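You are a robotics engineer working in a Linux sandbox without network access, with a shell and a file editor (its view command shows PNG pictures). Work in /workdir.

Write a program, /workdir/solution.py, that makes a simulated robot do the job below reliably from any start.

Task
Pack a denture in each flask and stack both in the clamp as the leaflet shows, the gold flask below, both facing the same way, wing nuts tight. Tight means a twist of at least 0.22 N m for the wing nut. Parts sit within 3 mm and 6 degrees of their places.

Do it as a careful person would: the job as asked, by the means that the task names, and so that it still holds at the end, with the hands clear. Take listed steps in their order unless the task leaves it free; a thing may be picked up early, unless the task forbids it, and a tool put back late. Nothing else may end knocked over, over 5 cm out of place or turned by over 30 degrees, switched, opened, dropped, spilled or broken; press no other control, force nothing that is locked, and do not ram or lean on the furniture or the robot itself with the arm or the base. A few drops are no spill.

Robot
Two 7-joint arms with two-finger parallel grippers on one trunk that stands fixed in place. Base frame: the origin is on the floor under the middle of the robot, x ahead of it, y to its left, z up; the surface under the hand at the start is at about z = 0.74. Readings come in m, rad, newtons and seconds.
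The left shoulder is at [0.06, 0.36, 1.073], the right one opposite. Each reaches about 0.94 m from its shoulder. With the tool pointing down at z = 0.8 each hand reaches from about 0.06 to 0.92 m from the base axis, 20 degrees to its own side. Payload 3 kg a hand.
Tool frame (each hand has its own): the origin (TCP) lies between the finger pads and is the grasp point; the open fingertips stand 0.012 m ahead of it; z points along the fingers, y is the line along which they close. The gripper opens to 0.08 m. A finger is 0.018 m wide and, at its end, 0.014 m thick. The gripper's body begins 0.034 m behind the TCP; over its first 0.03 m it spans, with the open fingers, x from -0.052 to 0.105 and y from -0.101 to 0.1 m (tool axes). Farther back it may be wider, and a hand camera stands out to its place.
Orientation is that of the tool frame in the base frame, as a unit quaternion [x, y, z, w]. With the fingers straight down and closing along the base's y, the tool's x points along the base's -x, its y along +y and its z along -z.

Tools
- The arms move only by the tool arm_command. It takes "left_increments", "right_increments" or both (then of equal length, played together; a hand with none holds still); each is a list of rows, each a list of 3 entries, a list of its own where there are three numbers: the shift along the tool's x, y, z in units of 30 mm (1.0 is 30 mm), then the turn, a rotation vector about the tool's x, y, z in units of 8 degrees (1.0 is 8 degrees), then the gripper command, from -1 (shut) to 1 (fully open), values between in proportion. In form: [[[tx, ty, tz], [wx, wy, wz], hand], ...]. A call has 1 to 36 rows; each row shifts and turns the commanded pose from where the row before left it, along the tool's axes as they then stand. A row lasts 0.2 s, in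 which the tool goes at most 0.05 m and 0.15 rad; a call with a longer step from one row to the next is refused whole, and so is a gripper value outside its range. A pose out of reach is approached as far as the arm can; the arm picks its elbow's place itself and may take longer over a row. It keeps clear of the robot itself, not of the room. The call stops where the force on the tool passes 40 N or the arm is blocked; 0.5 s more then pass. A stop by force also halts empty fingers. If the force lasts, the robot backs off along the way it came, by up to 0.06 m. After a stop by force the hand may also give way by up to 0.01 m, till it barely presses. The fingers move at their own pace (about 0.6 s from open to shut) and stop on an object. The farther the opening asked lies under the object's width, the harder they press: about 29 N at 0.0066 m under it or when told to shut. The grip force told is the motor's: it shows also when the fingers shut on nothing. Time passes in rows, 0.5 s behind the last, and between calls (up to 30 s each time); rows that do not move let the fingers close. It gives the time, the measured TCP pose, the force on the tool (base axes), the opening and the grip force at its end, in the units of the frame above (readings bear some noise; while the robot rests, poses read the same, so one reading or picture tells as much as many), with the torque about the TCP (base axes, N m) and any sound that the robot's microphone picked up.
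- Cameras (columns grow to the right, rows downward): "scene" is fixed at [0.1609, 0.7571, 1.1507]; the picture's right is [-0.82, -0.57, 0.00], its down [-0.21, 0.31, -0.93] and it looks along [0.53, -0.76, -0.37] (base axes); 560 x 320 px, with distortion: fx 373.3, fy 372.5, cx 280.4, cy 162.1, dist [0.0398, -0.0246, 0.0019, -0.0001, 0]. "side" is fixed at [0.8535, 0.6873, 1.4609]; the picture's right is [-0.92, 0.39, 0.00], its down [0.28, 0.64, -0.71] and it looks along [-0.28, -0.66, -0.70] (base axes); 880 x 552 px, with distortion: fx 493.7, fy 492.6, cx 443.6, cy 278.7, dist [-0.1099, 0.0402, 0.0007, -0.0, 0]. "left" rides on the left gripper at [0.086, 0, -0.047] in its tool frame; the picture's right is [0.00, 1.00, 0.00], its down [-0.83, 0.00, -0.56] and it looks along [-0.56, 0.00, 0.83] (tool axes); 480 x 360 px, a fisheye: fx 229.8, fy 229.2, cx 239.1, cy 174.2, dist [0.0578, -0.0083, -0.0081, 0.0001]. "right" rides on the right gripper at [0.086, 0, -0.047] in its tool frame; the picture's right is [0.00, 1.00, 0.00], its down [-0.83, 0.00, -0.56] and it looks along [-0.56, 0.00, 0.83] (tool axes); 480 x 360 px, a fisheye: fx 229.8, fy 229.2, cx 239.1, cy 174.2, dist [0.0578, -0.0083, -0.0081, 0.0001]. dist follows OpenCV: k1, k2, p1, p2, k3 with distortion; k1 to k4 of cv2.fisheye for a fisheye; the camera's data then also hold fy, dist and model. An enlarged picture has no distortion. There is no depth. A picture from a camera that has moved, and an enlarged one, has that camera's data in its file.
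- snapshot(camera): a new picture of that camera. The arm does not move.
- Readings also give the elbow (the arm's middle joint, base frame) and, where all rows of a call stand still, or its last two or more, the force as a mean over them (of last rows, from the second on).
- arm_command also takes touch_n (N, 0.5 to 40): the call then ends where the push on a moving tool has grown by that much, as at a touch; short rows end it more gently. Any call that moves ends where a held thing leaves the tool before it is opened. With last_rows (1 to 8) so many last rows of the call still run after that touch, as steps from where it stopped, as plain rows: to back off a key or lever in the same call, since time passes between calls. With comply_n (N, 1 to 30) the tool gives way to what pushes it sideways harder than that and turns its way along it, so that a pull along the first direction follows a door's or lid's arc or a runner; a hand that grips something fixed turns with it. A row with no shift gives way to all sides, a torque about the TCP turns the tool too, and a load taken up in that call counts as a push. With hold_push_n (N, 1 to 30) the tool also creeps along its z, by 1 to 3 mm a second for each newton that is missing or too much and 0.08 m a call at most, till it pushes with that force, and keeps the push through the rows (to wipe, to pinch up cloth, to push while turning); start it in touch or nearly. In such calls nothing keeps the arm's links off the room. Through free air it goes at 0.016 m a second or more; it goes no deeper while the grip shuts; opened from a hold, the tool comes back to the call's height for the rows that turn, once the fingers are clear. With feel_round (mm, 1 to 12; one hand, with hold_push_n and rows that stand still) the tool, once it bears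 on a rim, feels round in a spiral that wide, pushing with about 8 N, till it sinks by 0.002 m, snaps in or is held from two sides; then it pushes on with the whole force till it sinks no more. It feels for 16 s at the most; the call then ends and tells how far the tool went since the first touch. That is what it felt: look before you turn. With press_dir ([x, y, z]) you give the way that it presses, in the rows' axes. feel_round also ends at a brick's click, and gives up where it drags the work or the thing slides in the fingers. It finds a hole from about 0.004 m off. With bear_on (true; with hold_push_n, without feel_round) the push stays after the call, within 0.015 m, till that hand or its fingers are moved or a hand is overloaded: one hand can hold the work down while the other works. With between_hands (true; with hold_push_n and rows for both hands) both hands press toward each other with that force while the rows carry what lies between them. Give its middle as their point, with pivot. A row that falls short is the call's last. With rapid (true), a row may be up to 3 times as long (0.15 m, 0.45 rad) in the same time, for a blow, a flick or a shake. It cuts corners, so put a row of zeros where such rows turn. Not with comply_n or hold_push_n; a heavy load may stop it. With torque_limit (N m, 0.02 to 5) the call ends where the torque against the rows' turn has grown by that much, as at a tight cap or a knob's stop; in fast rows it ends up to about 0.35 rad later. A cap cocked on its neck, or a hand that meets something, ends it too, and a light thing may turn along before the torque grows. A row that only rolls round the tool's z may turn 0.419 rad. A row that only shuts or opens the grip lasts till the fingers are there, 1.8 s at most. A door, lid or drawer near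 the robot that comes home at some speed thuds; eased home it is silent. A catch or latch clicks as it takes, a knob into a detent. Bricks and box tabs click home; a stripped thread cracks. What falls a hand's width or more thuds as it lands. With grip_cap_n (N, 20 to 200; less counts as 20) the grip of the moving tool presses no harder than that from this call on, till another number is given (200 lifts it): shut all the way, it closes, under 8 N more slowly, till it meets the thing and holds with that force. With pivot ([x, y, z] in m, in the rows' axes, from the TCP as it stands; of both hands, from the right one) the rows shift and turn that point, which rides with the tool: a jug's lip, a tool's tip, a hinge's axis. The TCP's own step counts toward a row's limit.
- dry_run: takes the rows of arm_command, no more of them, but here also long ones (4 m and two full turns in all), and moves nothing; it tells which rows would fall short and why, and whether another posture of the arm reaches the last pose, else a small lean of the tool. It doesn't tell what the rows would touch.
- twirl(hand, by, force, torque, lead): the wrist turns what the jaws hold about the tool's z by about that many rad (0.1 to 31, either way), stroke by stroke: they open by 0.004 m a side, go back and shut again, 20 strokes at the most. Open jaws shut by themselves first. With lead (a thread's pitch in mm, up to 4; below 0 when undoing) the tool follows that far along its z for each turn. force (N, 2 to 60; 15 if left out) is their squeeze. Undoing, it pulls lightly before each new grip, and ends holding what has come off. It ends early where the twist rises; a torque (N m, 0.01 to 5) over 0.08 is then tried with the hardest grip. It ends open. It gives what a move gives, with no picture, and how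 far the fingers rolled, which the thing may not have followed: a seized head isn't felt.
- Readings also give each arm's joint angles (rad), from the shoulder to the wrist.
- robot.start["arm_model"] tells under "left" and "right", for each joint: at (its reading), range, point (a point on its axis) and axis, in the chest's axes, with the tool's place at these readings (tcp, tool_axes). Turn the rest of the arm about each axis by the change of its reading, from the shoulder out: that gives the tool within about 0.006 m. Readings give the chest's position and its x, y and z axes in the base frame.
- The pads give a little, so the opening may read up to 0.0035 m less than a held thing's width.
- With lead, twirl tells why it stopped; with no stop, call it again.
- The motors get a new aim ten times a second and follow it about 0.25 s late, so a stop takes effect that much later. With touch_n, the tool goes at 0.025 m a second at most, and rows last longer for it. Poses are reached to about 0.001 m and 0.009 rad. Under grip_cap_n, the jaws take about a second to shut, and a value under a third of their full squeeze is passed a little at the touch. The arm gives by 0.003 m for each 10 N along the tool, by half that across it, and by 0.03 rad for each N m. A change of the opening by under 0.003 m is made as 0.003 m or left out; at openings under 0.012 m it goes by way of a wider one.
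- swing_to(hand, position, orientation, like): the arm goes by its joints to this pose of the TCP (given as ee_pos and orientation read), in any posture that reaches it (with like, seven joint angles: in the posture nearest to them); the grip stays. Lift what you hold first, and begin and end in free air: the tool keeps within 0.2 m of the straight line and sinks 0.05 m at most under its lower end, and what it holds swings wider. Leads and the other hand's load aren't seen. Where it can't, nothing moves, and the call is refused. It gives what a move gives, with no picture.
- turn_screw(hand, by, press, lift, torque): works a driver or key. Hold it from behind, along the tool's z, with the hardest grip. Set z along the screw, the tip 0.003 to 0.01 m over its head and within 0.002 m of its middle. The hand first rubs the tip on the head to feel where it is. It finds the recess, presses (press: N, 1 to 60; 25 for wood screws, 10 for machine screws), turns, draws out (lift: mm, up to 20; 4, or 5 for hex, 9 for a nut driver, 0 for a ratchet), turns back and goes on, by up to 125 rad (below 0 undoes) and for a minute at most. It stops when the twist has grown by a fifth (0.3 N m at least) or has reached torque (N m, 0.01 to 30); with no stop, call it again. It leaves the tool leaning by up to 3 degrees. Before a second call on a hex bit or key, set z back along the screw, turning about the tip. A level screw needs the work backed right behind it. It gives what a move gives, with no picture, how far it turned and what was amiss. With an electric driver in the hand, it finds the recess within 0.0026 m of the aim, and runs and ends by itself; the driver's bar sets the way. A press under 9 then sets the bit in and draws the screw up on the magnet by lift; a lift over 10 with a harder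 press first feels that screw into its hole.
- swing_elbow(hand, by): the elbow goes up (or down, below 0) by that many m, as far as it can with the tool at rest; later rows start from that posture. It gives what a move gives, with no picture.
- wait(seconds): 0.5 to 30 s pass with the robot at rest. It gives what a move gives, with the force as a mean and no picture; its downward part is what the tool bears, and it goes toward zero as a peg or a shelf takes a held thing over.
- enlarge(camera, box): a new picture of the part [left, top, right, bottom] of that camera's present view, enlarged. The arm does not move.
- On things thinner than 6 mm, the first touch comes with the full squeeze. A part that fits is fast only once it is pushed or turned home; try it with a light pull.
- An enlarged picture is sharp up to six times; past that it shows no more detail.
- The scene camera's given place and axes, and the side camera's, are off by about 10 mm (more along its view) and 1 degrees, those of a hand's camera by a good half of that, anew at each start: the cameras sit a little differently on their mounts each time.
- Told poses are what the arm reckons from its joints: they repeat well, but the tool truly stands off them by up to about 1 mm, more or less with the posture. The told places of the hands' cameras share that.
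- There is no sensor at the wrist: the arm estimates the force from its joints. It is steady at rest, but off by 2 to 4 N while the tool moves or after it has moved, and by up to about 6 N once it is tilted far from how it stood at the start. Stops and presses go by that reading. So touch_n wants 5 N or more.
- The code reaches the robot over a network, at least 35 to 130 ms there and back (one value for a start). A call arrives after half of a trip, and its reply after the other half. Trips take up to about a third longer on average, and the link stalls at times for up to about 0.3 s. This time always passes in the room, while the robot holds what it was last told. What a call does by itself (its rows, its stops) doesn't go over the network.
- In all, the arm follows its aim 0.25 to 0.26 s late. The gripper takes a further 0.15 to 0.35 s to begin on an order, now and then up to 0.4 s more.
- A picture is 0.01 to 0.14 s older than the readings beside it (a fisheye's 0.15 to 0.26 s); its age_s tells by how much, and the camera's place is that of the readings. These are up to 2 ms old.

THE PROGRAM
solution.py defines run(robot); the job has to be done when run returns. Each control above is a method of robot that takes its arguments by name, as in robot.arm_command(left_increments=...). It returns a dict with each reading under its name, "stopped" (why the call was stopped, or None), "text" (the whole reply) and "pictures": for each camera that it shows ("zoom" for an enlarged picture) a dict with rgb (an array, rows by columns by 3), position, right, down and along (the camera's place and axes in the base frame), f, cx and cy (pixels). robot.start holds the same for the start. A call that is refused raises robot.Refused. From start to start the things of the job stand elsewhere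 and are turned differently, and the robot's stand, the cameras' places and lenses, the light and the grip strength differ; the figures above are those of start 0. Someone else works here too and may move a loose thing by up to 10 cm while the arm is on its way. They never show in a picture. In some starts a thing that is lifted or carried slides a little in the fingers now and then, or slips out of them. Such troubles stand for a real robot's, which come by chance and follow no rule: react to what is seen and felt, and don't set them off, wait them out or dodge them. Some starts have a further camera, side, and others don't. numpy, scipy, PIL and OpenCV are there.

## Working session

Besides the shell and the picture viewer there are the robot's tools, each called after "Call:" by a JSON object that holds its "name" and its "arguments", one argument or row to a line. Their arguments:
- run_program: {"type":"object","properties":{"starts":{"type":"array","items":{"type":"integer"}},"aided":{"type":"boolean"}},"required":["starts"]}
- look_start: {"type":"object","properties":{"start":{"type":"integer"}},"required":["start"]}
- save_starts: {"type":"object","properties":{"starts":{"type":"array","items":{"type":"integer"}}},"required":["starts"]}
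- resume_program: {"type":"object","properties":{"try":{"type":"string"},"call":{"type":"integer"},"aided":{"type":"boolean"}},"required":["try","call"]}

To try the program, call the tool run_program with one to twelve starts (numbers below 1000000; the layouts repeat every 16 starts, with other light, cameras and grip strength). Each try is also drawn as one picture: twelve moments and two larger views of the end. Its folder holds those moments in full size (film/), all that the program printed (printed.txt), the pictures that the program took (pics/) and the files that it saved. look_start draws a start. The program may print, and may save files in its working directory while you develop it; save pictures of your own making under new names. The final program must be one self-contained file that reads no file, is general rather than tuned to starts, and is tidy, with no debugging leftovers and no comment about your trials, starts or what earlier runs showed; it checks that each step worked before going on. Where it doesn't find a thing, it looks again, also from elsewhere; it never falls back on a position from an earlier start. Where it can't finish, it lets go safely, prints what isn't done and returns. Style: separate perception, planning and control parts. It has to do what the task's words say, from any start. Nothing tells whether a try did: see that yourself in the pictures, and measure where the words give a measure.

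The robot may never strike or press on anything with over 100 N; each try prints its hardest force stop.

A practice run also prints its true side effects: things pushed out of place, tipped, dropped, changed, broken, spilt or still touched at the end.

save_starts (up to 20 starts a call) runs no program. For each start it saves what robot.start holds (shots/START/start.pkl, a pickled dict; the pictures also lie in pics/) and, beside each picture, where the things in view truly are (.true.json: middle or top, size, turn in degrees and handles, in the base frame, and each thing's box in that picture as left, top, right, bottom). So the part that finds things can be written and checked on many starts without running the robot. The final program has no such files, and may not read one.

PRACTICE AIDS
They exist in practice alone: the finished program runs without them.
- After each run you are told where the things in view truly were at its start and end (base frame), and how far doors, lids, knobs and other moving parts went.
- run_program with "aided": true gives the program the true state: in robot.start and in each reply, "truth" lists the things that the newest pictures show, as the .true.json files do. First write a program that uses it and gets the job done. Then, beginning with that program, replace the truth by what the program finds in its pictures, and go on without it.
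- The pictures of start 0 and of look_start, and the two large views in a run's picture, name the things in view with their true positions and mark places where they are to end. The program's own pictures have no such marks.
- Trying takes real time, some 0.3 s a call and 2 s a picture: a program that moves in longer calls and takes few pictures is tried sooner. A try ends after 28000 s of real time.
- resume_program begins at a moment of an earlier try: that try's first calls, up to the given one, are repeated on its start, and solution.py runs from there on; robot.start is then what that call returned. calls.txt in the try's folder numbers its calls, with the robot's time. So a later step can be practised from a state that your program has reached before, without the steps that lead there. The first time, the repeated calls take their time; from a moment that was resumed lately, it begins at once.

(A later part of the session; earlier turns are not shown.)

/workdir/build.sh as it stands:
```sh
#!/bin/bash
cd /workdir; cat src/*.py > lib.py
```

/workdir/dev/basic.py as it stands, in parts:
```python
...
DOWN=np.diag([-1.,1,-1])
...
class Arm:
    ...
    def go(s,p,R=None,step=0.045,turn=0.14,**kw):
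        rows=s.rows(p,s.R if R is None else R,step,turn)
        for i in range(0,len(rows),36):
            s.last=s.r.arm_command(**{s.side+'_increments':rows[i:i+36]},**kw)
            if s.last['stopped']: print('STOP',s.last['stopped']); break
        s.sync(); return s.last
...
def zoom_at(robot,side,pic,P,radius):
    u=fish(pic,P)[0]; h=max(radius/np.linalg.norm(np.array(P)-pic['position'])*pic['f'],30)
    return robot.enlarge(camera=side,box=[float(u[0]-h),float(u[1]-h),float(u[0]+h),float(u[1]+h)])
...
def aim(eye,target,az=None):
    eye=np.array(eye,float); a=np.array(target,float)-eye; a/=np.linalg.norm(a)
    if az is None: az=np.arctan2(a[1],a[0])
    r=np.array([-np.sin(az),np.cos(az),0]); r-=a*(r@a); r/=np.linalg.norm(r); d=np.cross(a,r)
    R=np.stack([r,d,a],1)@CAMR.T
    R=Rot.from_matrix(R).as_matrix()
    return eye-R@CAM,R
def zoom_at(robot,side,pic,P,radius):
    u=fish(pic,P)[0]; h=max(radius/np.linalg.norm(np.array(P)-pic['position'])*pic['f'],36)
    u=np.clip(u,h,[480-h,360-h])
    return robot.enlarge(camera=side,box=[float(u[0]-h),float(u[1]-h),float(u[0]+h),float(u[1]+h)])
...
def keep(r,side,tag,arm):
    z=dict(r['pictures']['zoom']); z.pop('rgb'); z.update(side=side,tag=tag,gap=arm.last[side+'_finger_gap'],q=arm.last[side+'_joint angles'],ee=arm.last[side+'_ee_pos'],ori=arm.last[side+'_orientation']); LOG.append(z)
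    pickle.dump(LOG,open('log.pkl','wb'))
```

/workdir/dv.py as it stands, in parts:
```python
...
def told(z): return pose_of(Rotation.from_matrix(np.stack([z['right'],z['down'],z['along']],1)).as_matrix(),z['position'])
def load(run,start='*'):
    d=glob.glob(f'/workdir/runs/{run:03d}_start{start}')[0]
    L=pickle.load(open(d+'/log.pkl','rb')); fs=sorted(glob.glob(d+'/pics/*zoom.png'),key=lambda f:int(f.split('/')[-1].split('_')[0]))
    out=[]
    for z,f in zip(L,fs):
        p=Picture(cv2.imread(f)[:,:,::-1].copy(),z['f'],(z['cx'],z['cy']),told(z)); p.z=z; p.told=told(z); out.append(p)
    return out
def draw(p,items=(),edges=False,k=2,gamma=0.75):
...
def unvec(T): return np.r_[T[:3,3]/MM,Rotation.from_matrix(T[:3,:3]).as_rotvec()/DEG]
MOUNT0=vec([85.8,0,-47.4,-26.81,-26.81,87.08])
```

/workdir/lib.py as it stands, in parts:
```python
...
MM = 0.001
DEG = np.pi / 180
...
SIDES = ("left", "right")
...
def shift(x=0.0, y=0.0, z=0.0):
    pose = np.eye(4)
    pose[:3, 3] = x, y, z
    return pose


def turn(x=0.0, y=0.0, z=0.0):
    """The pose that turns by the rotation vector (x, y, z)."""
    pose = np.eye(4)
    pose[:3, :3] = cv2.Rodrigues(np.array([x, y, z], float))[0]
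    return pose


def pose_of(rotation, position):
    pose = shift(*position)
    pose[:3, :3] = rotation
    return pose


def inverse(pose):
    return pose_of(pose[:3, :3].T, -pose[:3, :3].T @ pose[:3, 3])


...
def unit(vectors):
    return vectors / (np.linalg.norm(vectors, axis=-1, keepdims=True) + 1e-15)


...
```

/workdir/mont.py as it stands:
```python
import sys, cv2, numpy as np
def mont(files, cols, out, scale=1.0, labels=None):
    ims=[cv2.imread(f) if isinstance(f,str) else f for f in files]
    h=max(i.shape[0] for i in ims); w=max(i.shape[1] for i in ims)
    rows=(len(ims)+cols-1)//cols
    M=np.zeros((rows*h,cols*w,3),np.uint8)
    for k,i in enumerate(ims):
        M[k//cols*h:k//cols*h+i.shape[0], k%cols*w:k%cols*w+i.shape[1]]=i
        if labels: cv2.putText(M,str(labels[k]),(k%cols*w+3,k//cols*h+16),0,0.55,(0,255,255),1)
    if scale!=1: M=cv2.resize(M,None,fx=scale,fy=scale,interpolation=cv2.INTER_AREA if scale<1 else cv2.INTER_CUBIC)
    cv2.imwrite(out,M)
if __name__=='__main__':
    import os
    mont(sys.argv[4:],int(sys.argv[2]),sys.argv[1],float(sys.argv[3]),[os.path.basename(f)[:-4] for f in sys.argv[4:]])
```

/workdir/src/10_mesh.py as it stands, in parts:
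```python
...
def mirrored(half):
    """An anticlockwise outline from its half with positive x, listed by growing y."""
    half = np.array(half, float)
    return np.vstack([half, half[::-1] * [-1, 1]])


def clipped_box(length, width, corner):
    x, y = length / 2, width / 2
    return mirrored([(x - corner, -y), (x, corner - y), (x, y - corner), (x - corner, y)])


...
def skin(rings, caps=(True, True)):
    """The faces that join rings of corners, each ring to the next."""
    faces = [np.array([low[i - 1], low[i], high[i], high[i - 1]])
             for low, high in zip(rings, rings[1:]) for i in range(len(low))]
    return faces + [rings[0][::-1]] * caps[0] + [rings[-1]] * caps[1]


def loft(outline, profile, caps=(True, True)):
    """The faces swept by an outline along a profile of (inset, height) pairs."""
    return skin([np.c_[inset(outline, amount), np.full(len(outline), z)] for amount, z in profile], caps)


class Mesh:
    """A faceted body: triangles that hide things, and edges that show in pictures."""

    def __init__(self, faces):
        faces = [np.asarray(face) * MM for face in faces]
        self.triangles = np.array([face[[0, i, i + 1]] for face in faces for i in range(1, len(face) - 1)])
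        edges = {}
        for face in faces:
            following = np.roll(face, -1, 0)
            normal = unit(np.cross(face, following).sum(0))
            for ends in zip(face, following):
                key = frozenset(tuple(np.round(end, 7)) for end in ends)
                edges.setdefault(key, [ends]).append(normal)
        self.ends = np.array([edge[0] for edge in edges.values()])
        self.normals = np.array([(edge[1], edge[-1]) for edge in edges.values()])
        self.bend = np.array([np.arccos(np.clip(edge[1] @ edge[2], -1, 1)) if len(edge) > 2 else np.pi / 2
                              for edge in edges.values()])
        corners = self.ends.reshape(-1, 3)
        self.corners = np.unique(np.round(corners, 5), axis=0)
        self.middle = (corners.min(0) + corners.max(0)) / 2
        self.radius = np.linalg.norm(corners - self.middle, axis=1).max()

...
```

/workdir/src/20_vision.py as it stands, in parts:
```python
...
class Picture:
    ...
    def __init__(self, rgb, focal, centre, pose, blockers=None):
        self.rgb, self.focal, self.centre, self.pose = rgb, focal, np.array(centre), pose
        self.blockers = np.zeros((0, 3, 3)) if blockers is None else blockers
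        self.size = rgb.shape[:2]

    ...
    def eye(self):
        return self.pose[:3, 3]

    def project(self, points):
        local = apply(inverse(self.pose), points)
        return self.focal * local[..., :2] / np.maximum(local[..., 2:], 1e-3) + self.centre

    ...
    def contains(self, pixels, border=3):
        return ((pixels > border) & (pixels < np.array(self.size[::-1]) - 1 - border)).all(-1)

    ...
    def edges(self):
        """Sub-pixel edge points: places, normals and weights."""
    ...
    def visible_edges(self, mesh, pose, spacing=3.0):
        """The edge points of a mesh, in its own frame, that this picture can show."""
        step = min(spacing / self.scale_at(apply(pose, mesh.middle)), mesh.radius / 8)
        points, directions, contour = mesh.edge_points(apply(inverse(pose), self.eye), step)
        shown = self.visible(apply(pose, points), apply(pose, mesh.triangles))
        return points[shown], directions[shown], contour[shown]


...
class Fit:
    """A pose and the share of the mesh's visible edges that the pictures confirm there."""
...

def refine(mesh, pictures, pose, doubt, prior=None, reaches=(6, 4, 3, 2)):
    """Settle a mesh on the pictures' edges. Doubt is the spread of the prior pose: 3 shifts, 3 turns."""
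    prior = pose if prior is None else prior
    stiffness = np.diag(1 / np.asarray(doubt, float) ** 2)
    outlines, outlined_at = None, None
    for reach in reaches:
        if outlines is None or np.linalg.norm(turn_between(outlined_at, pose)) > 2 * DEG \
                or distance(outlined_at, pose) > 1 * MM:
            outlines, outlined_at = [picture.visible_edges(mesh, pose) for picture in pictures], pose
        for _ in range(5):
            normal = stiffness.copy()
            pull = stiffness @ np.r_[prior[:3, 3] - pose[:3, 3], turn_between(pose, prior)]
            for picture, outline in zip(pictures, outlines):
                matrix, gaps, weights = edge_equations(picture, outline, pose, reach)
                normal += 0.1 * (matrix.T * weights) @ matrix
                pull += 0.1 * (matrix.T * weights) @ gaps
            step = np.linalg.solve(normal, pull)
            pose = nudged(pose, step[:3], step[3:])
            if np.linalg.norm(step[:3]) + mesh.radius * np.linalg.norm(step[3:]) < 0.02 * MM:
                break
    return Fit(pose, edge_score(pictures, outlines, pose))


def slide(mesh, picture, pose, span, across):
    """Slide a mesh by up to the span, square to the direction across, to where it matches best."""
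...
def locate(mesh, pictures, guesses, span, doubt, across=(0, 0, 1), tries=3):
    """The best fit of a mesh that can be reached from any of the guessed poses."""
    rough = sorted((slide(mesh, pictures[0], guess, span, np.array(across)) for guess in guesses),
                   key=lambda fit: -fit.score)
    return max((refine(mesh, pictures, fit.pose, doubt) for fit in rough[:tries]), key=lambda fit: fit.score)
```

View /workdir/tmp/a.png

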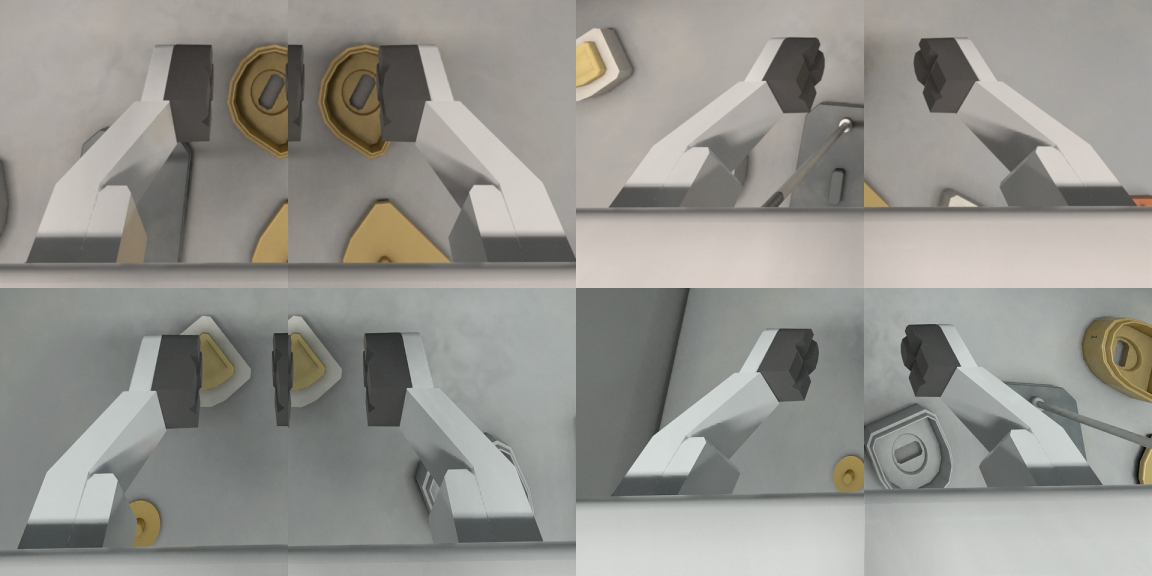

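```bash
cd /workdir && python - <<'E'
s=open('src/20_vision.py').read()
s=s.replace('''def refine(mesh, pictures, pose, doubt, prior=None, reaches=(6, 4, 3, 2)):
    """Settle a mesh on the pictures' edges. Doubt is the spread of the prior pose: 3 shifts, 3 turns."""
    prior = pose if prior is None else prior
''','''def refine(views, pose, doubt, prior=None, reaches=(6, 4, 3, 2)):
    """Settle a body on the edges in (picture, mesh) views. Doubt is the prior's spread: 3 shifts, 3 turns."""
    prior = pose if prior is None else prior
    pictures, radius = [picture for picture, _ in views], views[0][1].radius
''')
s=s.replace("[picture.visible_edges(mesh, pose) for picture in pictures], pose","[picture.visible_edges(mesh, pose) for picture, mesh in views], pose")
s=s.replace("+ mesh.radius * np.linalg.norm(step[3:])","+ radius * np.linalg.norm(step[3:])")
s=s.replace("return max((refine(mesh, pictures, fit.pose, doubt) for","views = [(picture, mesh) for picture in pictures]\n    return max((refine(views, fit.pose, doubt) for")
open('src/20_vision.py','w').write(s)
E
cat > src/15_shapes.py <<'E'
def finger_faces(gap):
    """Both fingers in the tool frame."""
    def section(half_width, inner, outer, z):
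        return np.array([(half_width, inner, z), (half_width, outer, z), (-half_width, outer, z),
                         (-half_width, inner, z)]) + (0, gap / MM / 2, 0)
    faces = (skin([section(8.94, 0.5, 9.42, -4.8), section(8.94, 0.5, 9.42, 10.8)])
             + skin([section(8.94, 9.44, 14.35, -4.8), section(8.94, 9.44, 14.25, 10.8)])
             + skin([section(10.3, 17.6, 25.35, -36), section(10.3, 17.6, 25.35, -21.5), section(8.94, 8.1, 15.6, -4.81)])
             + skin([section(10.3, 11.6, 17.58, -36), section(10.3, 11.6, 17.58, -22.9), section(10.3, 13.1, 15.7, -21.5)]))
    return faces + [face * (-1, -1, 1) for face in faces]


FLASK_OUTLINE = mirrored([(11, -42), (29, -35), (41, -21), (46, -4), (46, 32), (36, 42)])
RIDGE_OUTLINE = mirrored([(8, -22), (19, -13), (25, 0), (26, 19), (21, 24)])


def boss_faces(foot, top):
    return loft(clipped_box(32.8, 14.8, 3), [(0, foot), (0, top - 1.4), (1.4, top)], (False, True))


E
cat > src/22_camera.py <<'E'
NOMINAL_MOUNT = shift(0.0858, 0, -0.0474) @ turn(-26.81 * DEG, -26.81 * DEG, 87.08 * DEG)
PALM = Mesh(loft(clipped_box(38, 200, 1), [(0, -39), (0, -33)]))


def calibrate_mount(shots):
    """Where a hand's camera sits on the tool, from (picture, finger gap) pairs posed on the nominal mount."""
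    views = []
    for picture, gap in shots:
        soft_pads = [face + (0, side * (gap / MM / 2 + 0.6), 0) for side in (-1, 1)
                     for face in loft(clipped_box(19, 3.2, 0.1), [(0, -5.5), (0, 12.5)])]
        views.append((picture, Mesh(finger_faces(gap), np.concatenate([Mesh(soft_pads).triangles, PALM.triangles]))))
    along = unit(NOMINAL_MOUNT[:3, 3])
    rough = [max((slide(mesh, picture, shift(*along * depth * MM), 12 * MM, along) for depth in range(-14, 15, 2)),
                 key=lambda fit: fit.score) for picture, mesh in views[:2]]
    doubt = [6 * MM] * 3 + [0.7 * DEG] * 3
    best = max((refine(views, fit.pose, doubt, np.eye(4), (20, 12, 8, 5, 3, 2)) for fit in rough),
               key=lambda fit: fit.score)
    return Fit(inverse(best.pose) @ NOMINAL_MOUNT, best.score)


E
python - <<'E'
s=open('/workdir/src/10_mesh.py').read()
s=s.replace("def __init__(self, faces):","def __init__(self, faces, screens=()):")
s=s.replace("for i in range(1, len(face) - 1)])","for i in range(1, len(face) - 1)]\n                                  + list(screens))")
s=s.replace('"""A faceted body: triangles that hide things, and edges that show in pictures."""','"""A faceted body: triangles that hide things, and edges that show in pictures. Screens only hide."""')
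open('/workdir/src/10_mesh.py','w').write(s)
E
./build.sh; cat > t1.py <<'E'
from dv import *
C={}
for st in range(16):
    L=load(8+(st>7),st)
    for side in SIDES:
        sh=[]
        for p in L:
            if p.z['tag']=='finger' and p.z['side']==side: p.pose=MOUNT0; sh.append((p,p.z['gap']))
        t=time.time(); f=calibrate_mount(sh); C[st,side]=f.pose
        print(st,side,unvec(inverse(MOUNT0)@f.pose).round(2),round(f.score,2),round(time.time()-t,1),[round(g*1000,2) for _,g in sh[::2]])
pickle.dump(C,open('tmp/mounts.pkl','wb'))
E
python t1.py
```

```text
0 left [-9.33  0.61 -1.36  0.29  0.96 -0.06] 0.85 0.7 [19.8, 80.0]
0 right [-1.86 -1.09 -4.09 -0.01  0.55 -0.7 ] 0.86 0.6 [19.6, 80.0]
1 left [-2.43  1.74  8.8   0.51  0.15  0.13] 0.87 0.6 [19.9, 79.9]
1 right [ 0.44  1.75  2.05  0.04 -0.24  0.22] 0.85 0.6 [20.5, 80.0]
2 left [-5.98  0.91 -7.42  0.14  0.27 -0.56] 0.82 0.6 [19.9, 80.0]
2 right [-2.67  1.73  6.04  0.09  0.16  0.16] 0.8 0.7 [20.7, 79.6]
3 left [-2.56  4.76 -1.72  1.14  0.35 -0.13] 0.87 0.6 [20.2, 79.9]
3 right [ 1.58  1.36 -3.8  -0.24  0.32  0.76] 0.86 0.6 [20.2, 79.7]
4 left [ 0.39 -3.42 -4.95  0.35  0.74 -0.33] 0.86 0.6 [20.0, 80.1]
4 right [-0.37  0.85  3.31  0.56  0.1  -0.02] 0.86 0.6 [19.8, 80.1]
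5 left [-0.47  2.94 -2.26  0.74 -0.36  0.07] 0.85 0.5 [19.8, 79.8]
5 right [ 0.96  1.27  3.91  0.3  -0.63 -0.01] 0.86 0.6 [19.8, 80.0]
6 left [-1.87 -2.41  0.13  0.19 -0.03  0.03] 0.82 0.7 [20.1, 79.9]
6 right [-1.36 -1.92  1.92  0.31  0.15 -0.17] 0.87 0.6 [20.1, 79.9]
7 left [ 2.37  2.86 -9.52  0.88  0.01 -0.11] 0.86 0.5 [19.9, 80.0]
7 right [-11.02  10.27   6.27   0.77   0.37  -1.07] 0.25 0.8 [20.4, 79.8]
8 left [-0.02 -2.9   6.11  0.31 -0.25  0.21] 0.84 0.6 [19.6, 80.0]
8 right [-3.18  2.23 15.98  0.22 -0.33 -0.34] 0.81 0.5 [19.8, 79.6]
9 left [ 3.01 -4.8  -1.7  -0.32 -0.19  0.03] 0.88 0.5 [20.2, 80.0]
9 right [ 1.37 -2.59 -3.22  0.21  0.07  0.55] 0.86 0.4 [19.5, 79.5]
10 left [-0.39 -3.32 -9.42 -0.41 -0.06 -0.03] 0.86 0.5 [20.3, 80.0]
10 right [ 6.34 -2.56 -5.7  -0.53  0.14  0.58] 0.84 0.4 [19.7, 80.0]
11 left [ 2.18 -2.55 14.99 -0.36  0.31  0.36] 0.8 0.6 [20.3, 80.0]
11 right [-0.11  1.22  5.25  0.07  0.08  0.37] 0.87 0.5 [19.7, 79.5]
12 left [-2.16  1.47 -8.74  0.42  0.2   0.27] 0.86 0.5 [19.8, 79.6]
12 right [ 6.34 -1.67 -5.8  -0.54  0.09  0.12] 0.84 0.5 [19.8, 80.0]
13 left [ 3.33  4.02 -1.31 -0.2  -0.31 -0.82] 0.85 0.5 [20.0, 80.0]
13 right [-1.91  4.37 -0.4   0.14  0.18 -0.37] 0.87 0.5 [20.0, 80.0]
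14 left [-3.23 -5.17 -3.82 -0.15  0.23  0.29] 0.87 0.5 [19.6, 79.6]
14 right [-0.38  1.67 -8.16  0.55 -0.26  0.15] 0.87 0.4 [19.8, 79.6]
15 left [ 1.    0.66  7.82  0.24 -0.66 -0.32] 0.85 0.6 [19.6, 80.1]
15 right [ 1.73 -2.02  1.89  0.75  0.23  0.62] 0.86 0.6 [20.1, 79.9]
```

```bash
cd /workdir && sed -i 's/12 \* MM, along) for depth in range(-14, 15, 2))/18 * MM, along) for depth in range(-26, 27, 2))/; s/for picture, mesh in views\[:2\]\]/for picture, mesh in views]/' src/22_camera.py && ./build.sh && sed -i "s/sh.append((p,p.z\['gap'\]))/sh.append((p,round(p.z['gap'],2)))/" t1.py && python t1.py | awk 'NR==1||NR==2||NR==16||NR==18||NR==23' ; python t1.py | awk -F']' '{printf "%s", substr($2,1,5)}'
cat >> dv.py <<'E'
def survey(st):
    C=pickle.load(open('/workdir/tmp/mounts.pkl','rb')); out=[]
    for p in load(8+(st>7),st):
        if p.z['tag']=='survey':
            p.tool=pose_of((p.told@inverse(MOUNT0))[:3,:3],p.z['ee']); p.pose=p.tool@C[st,p.z['side']]; out.append(p)
    return out
def truth(st):
    T={}
    for f in glob.glob(f'/workdir/shots/{st}/pics/*.true.json'):
        for t in json.load(open(f))['things']: T[t['name'],tuple(t['centre'])]=t
    return list(T.values())
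def mosaic(S,x=(0.28,0.96),y=(-0.52,0.56),res=1.0,z=0.745):
    X,Y=np.meshgrid(np.arange(*x,res*MM),np.arange(*y,res*MM),indexing='ij'); P=np.dstack([X,Y,0*X+z])
    best=np.full(X.shape,9.); M=np.zeros(X.shape+(3,),np.uint8)
    for p in S:
        uv=p.project(P).astype(np.float32); d=np.hypot(X-p.eye[0],Y-p.eye[1])+9*~p.contains(uv,0)
        im=cv2.remap(p.rgb[:,:,::-1].copy(),uv[...,0],uv[...,1],cv2.INTER_LINEAR); m=d<best; M[m]=im[m]; best[m]=d[m]
    return (255*(M/255.)**0.75).astype(np.uint8)
E
cat > t2.py <<'E'
from dv import *
ims=[mosaic(survey(st),res=1.3) for st in range(16)]
mont(ims[:6],2,'tmp/a.png',1,list(range(6))); mont(ims[6:12],2,'tmp/b.png',1,list(range(6,12))); mont(ims[12:],2,'tmp/c.png',1,list(range(12,16)))
E
python t2.py
```

```text
0 left [-9.73  0.52 -1.18  0.2   1.1  -0.18] 0.75 1.4 [20.0, 80.0]
0 right [-2.71 -1.1  -3.98 -0.04  0.87 -0.92] 0.67 1.2 [20.0, 80.0]
7 right [-10.02   5.85   3.1   -0.4   -0.95   0.79] 0.75 1.2 [20.0, 80.0]
8 right [-3.21  2.16 15.69  0.32 -0.32 -0.35] 0.8 1.2 [20.0, 80.0]
11 left [ 1.66 -2.62 15.01 -0.41  0.49  0.18] 0.68 1.5 [20.0, 80.0]
 0.75 0.67 0.86 0.74 0.81 0.64 0.87 0.86 0.86 0.84 0.85 0.8  0.85 0.87 0.86 0.75 0.66 0.8  0.88 0.74 0.87 0.72 0.68 0.86 0.85 0.83 0.85 0.87 0.84 0.87 0.66 0.86
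```

View /workdir/tmp/a.png

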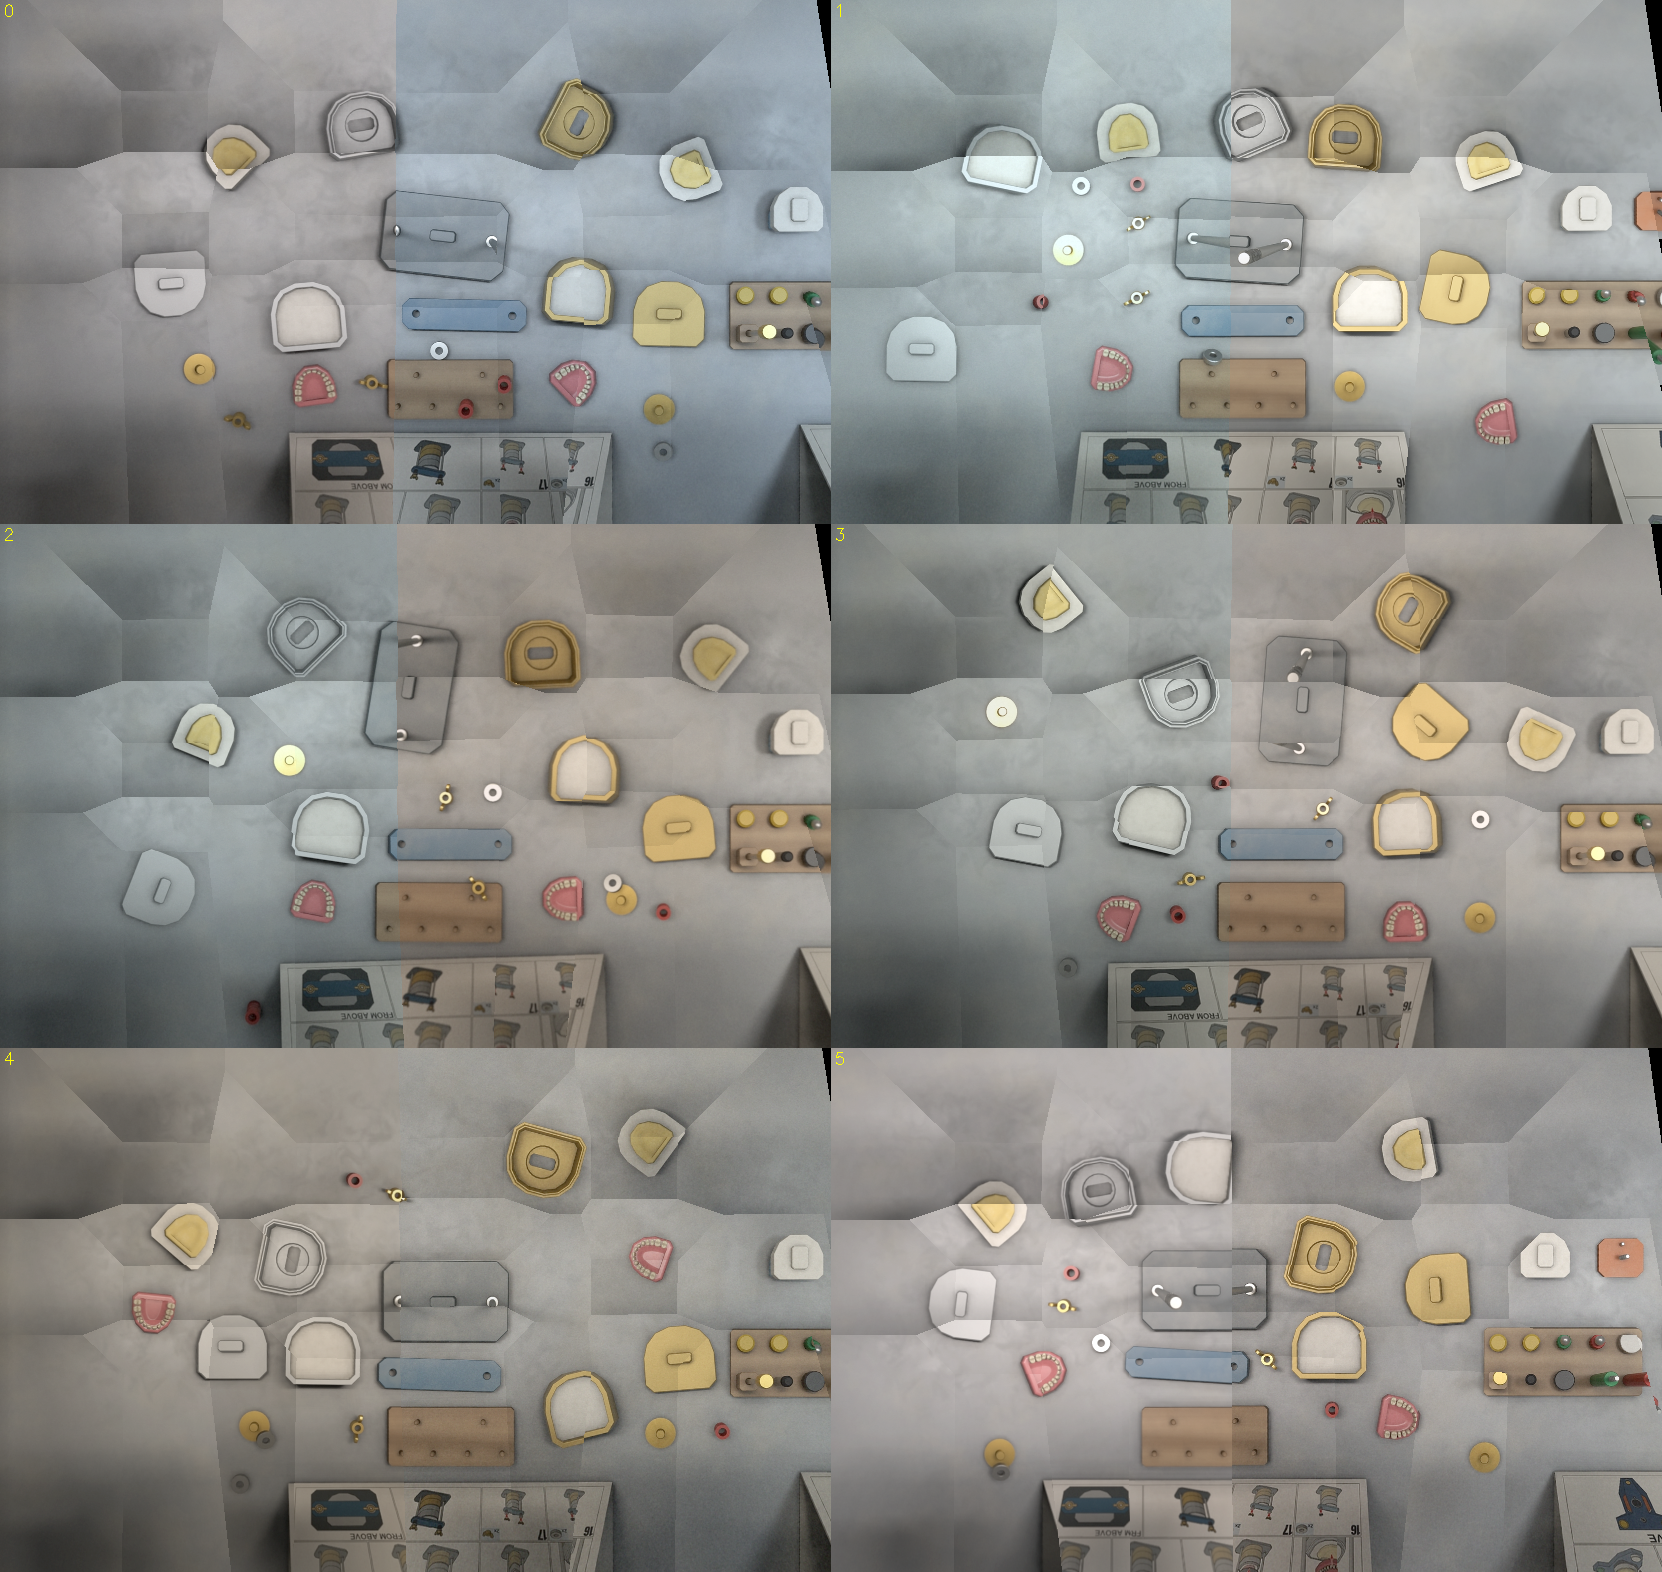

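```bash
cd /workdir && sed -i "s/sh.append((p,round(p.z\['gap'\],2)))/sh.append((p,p.z['gap']))/" t1.py && cp t1.py calall.py && python calall.py | awk -F']' '{printf "%s", substr($2,1,5)}'
cat > t2.py <<'E'
from dv import *
ims=[mosaic(survey(st),x=(0.3,0.94),y=(-0.47,0.5),res=1.5) for st in range(6,16)]
mont(ims[:6],2,'tmp/b.png',1,list(range(6,12))); mont(ims[6:],2,'tmp/c.png',1,list(range(12,16)))
E
python t2.py
```

```text
 0.85 0.86 0.87 0.85 0.82 0.8  0.87 0.86 0.86 0.87 0.85 0.86 0.82 0.87 0.86 0.87 0.84 0.82 0.88 0.86 0.86 0.84 0.8  0.88 0.86 0.85 0.85 0.87 0.87 0.87 0.85 0.86
```

View /workdir/tmp/b.png

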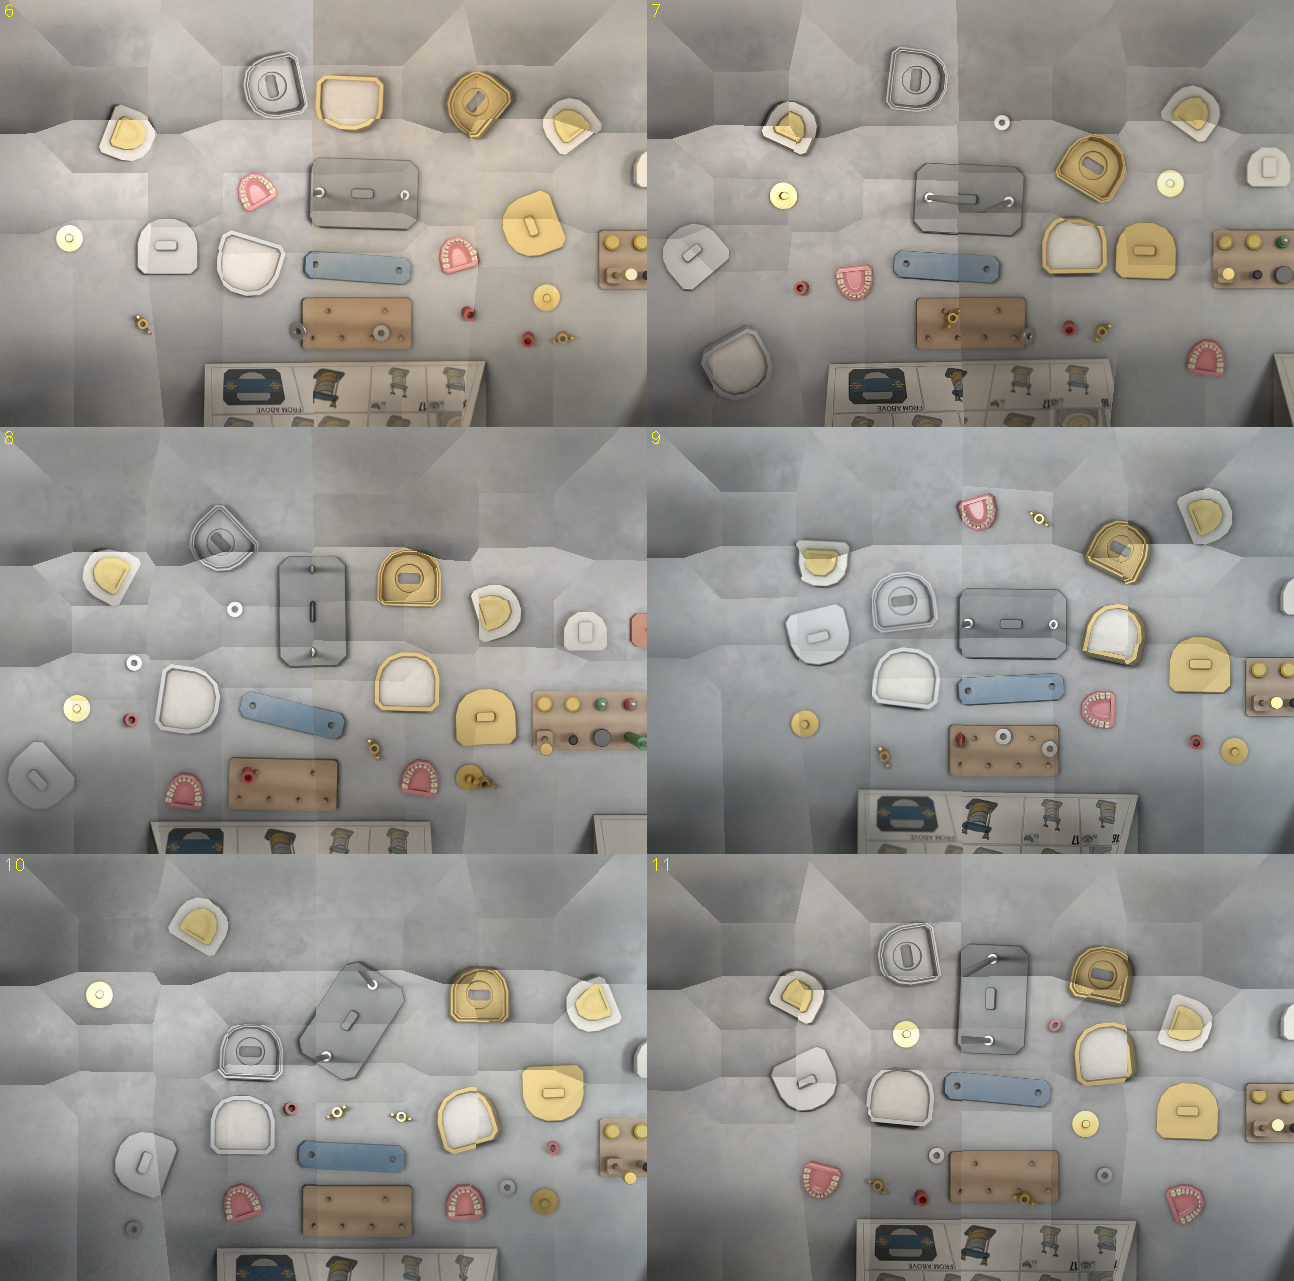

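View /workdir/tmp/c.png

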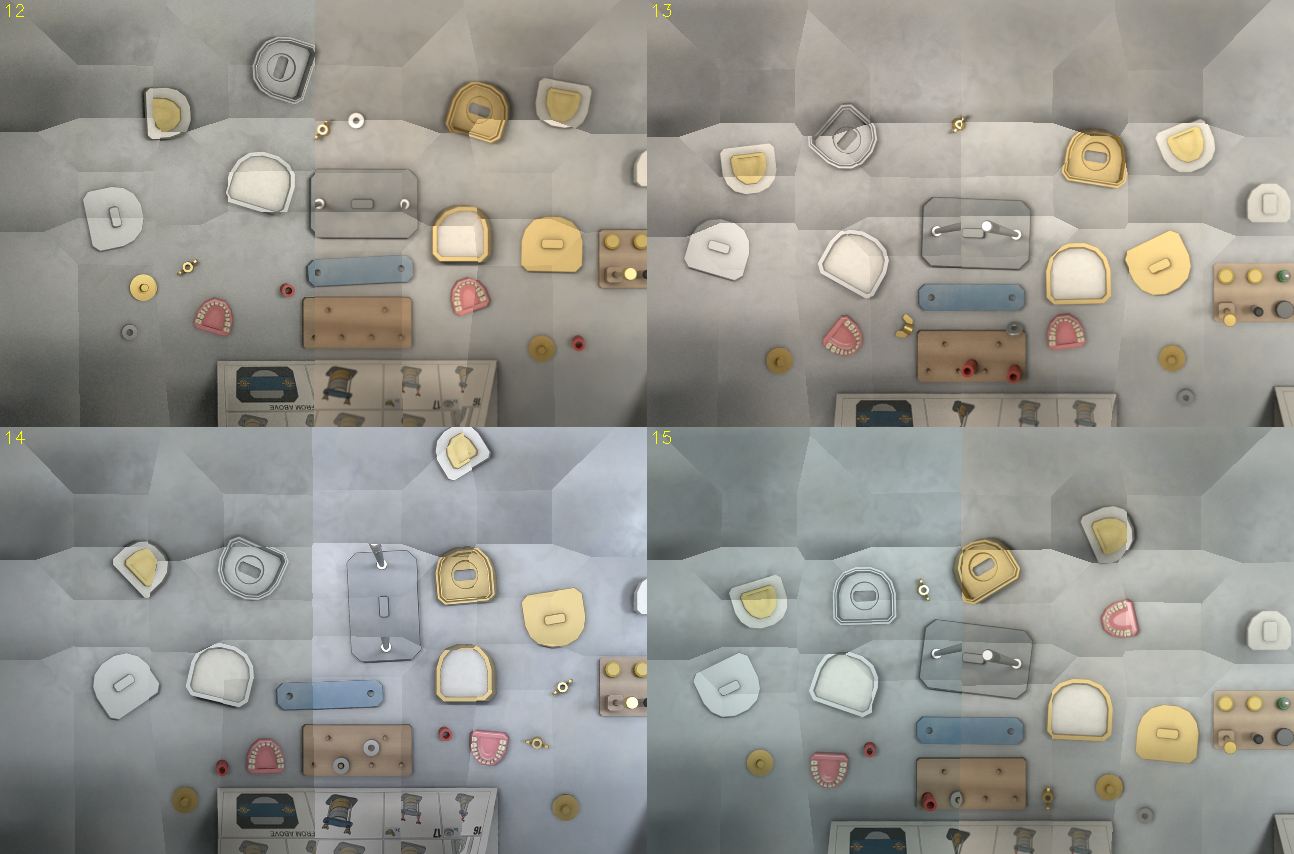

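```bash
cd /workdir
cat > t2.py <<'E'
from dv import *
cases=[(2,.753,.102),(7,.777,-.012),(8,.835,.256),(11,.817,.096),(13,.79,-.083),(0,.778,-.035),(1,.743,-.024),(6,.795,-.024),(7,.805,.10),(13,.792,.08),(15,.86,-.005),(2,.91,-.19)]
ims=[];lab=[]
for st,x,y in cases:
    S=survey(st); P=np.array([x,y,.75]); S=[p for p in S if p.contains(p.project(P),25)]
    S.sort(key=lambda p:np.linalg.norm(p.eye-P))
    for p in (S[0],S[-1]):
        u=p.project(P); ims.append(cv2.resize(cv2.getRectSubPix(draw(p,k=1),(90,90),tuple(u)),(240,240),interpolation=cv2.INTER_CUBIC)); lab.append(st)
mont(ims,6,'tmp/a.png',1,lab)
E
python t2.py
```

```text
(no output)
```

View /workdir/tmp/a.png

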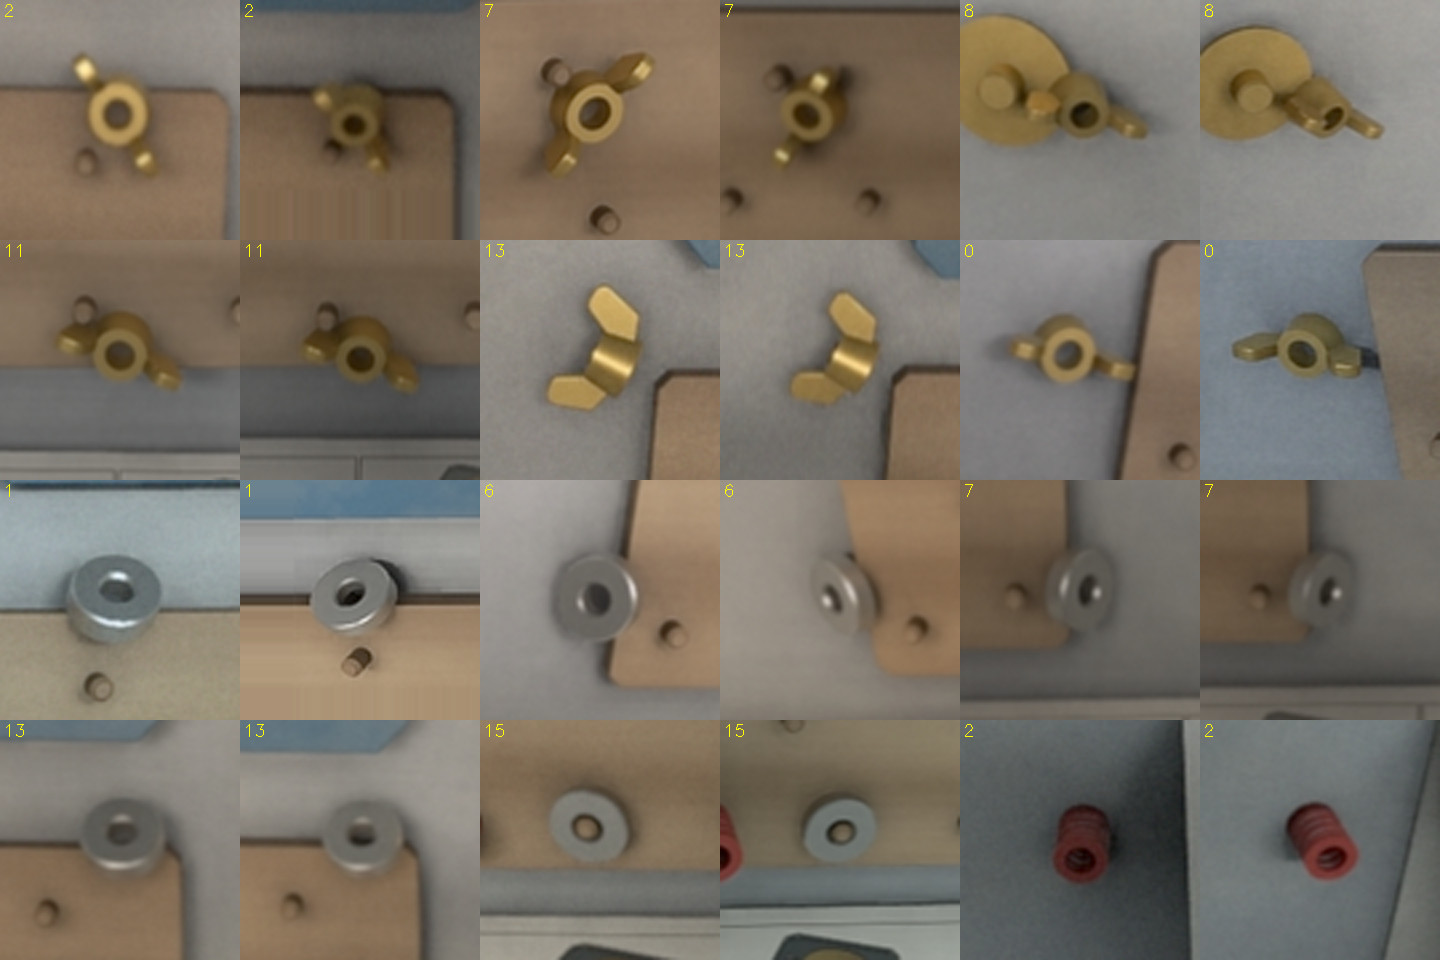

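```bash
cd /workdir && python - <<'E'
from dv import *
for t in truth(13): print(t['name'],t['centre'],t['yaw'],t['tilt'],t['foot_top_z'])
print({min(t['foot_top_z'][0] for t in truth(s)) for s in range(16)})
print({tuple(np.round(pickle.load(open(f'shots/{s}/start.pkl','rb'))['chest position'],3)) for s in range(16)})
import collections
D=collections.defaultdict(set)
for s in range(16):
    for t in truth(s): D[t['name']].add(tuple(t['size']))
for k,v in D.items(): print(k,v)
E
cat dev/basic.py > solution.py; cat >> solution.py <<'E'
def run(robot):
    A={s:Arm(robot,s) for s in ('left','right')}
    A['right'].go([0.42,-0.40,1.05],DOWN)
    a=A['left']; s='left'
    T={'nut':([.487,-.002,.75],.03),'lying':([.79,-.083,.748],.03),'spring':([.852,.013,.76],.03),'washer':([.895,.338,.744],.03),'bar':([.745,.017,.746],.1),'clamp':([.65,.024,.75],.11),'board':([.833,.017,.75],.1),'tipa':([.647,-.037,.93],.035),'tipb':([.652,.085,.93],.035)}
    def shots(eye,target,names,az=None):
        p,R=aim(eye,target,az); a.go(p,R); print(np.round(a.p-p,4),a.p); a.go(a.p)
        pic=robot.snapshot(camera=s)['pictures'][s]
        for n in names: keep(zoom_at(robot,s,pic,*T[n]),s,n,a)
    shots([.42,.1,1.05],[.6,.03,.75],['nut','clamp','tipa','tipb'],0)
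    shots([.36,.1,.90],[.487,0,.75],['nut'],-.5)
    shots([.33,0,.86],[.487,0,.75],['nut'],0)
    shots([.35,-.1,.90],[.487,0,.75],['nut'],.5)
    shots([.42,-.08,1.05],[.6,.0,.75],['nut','clamp','tipa','tipb'],0.2)
    shots([.54,.02,1.04],[.72,.02,.8],['tipa','tipb','clamp','bar','spring','lying','board'],0)
    shots([.68,-.09,1.05],[.8,-.05,.8],['bar','spring','lying','board'],0)
    shots([.68,.12,1.05],[.8,.08,.8],['bar','spring','lying','board','washer'],0)
    shots([.65,.24,1.05],[.65,.05,.8],['tipa','tipb','clamp','bar'])
    shots([.68,.30,1.02],[.895,.338,.744],['washer'],0)
    shots([.76,.32,.92],[.895,.338,.744],['washer'],0)
    a.go([.6,.28,1.05],DOWN); a.go([.6,.28,.9],DOWN)
    for d in ([0,0,0],[0,0,0],[.2,0,0],[.2,0,0],[.5,0,0],[-.5,0,0],[0,.3,0],[0,1,0],[0,-1,0],[0,0,-.5],[0,0,-20],[0,0,-20],[0,0,0],[0,0,20],[3,3,0],[0,0,-10]):
        p=a.p.copy(); a.go(p+np.array(d)/1000,DOWN)
        print(d,np.round((a.p-p)*1000-d,2),np.round(Rot.from_matrix(a.R@DOWN.T).as_rotvec()*1000,1),np.round(a.last['left_force'],1),np.round(a.last['left_ft_torque'],2),a.last['time'])
E
```

```text
flask clamp [0.651, 0.022, 0.843] -92.0 0 [0.74, 0.945]
gold flask bottom [0.537, 0.201, 0.756] -99.0 0 [0.74, 0.773]
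knock-out disc [0.84, 0.316, 0.747] 51.0 0 [0.74, 0.753]
plaster mould [0.523, 0.341, 0.754] 112.0 0 [0.74, 0.768]
upper denture [0.798, 0.156, 0.748] -82.0 0 [0.74, 0.757]
gold flask top [0.711, 0.173, 0.758] -89.0 0 [0.74, 0.776]
gold flask lid [0.7, 0.299, 0.749] 116.0 0 [0.74, 0.759]
silver flask bottom [0.511, -0.171, 0.756] 139.0 0 [0.74, 0.773]
knock-out disc [0.843, -0.273, 0.747] 75.0 0 [0.74, 0.753]
plaster mould [0.556, -0.319, 0.754] 97.0 0 [0.74, 0.768]
upper denture [0.809, -0.175, 0.748] 141.0 0 [0.74, 0.757]
silver flask top [0.692, -0.155, 0.758] -119.0 0 [0.74, 0.776]
silver flask lid [0.672, -0.363, 0.749] -107.0 0 [0.74, 0.759]
pressure bar [0.747, 0.015, 0.746] -90.0 0 [0.74, 0.752]
red spring [0.855, 0.081, 0.761] -90.0 0 [0.75, 0.772]
thick washer [0.793, 0.081, 0.751] 81.0 51 [0.738, 0.764]
{0.74, 0.739, 0.736, 0.737, 0.738}
{(np.float64(0.0), np.float64(0.0), np.float64(1.073))}
flask clamp {(0.164, 0.104, 0.206)}
gold flask bottom {(0.092, 0.084, 0.033)}
knock-out disc {(0.04, 0.04, 0.014)}
plaster mould {(0.078, 0.07, 0.028)}
upper denture {(0.058, 0.052, 0.017)}
gold flask top {(0.092, 0.084, 0.036)}
gold flask lid {(0.092, 0.084, 0.019)}
silver flask bottom {(0.092, 0.084, 0.033)}
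silver flask top {(0.092, 0.084, 0.036)}
silver flask lid {(0.092, 0.084, 0.019)}
pressure bar {(0.16, 0.04, 0.012)}
red spring {(0.018, 0.017, 0.022)}
thick washer {(0.024, 0.023, 0.007)}
```

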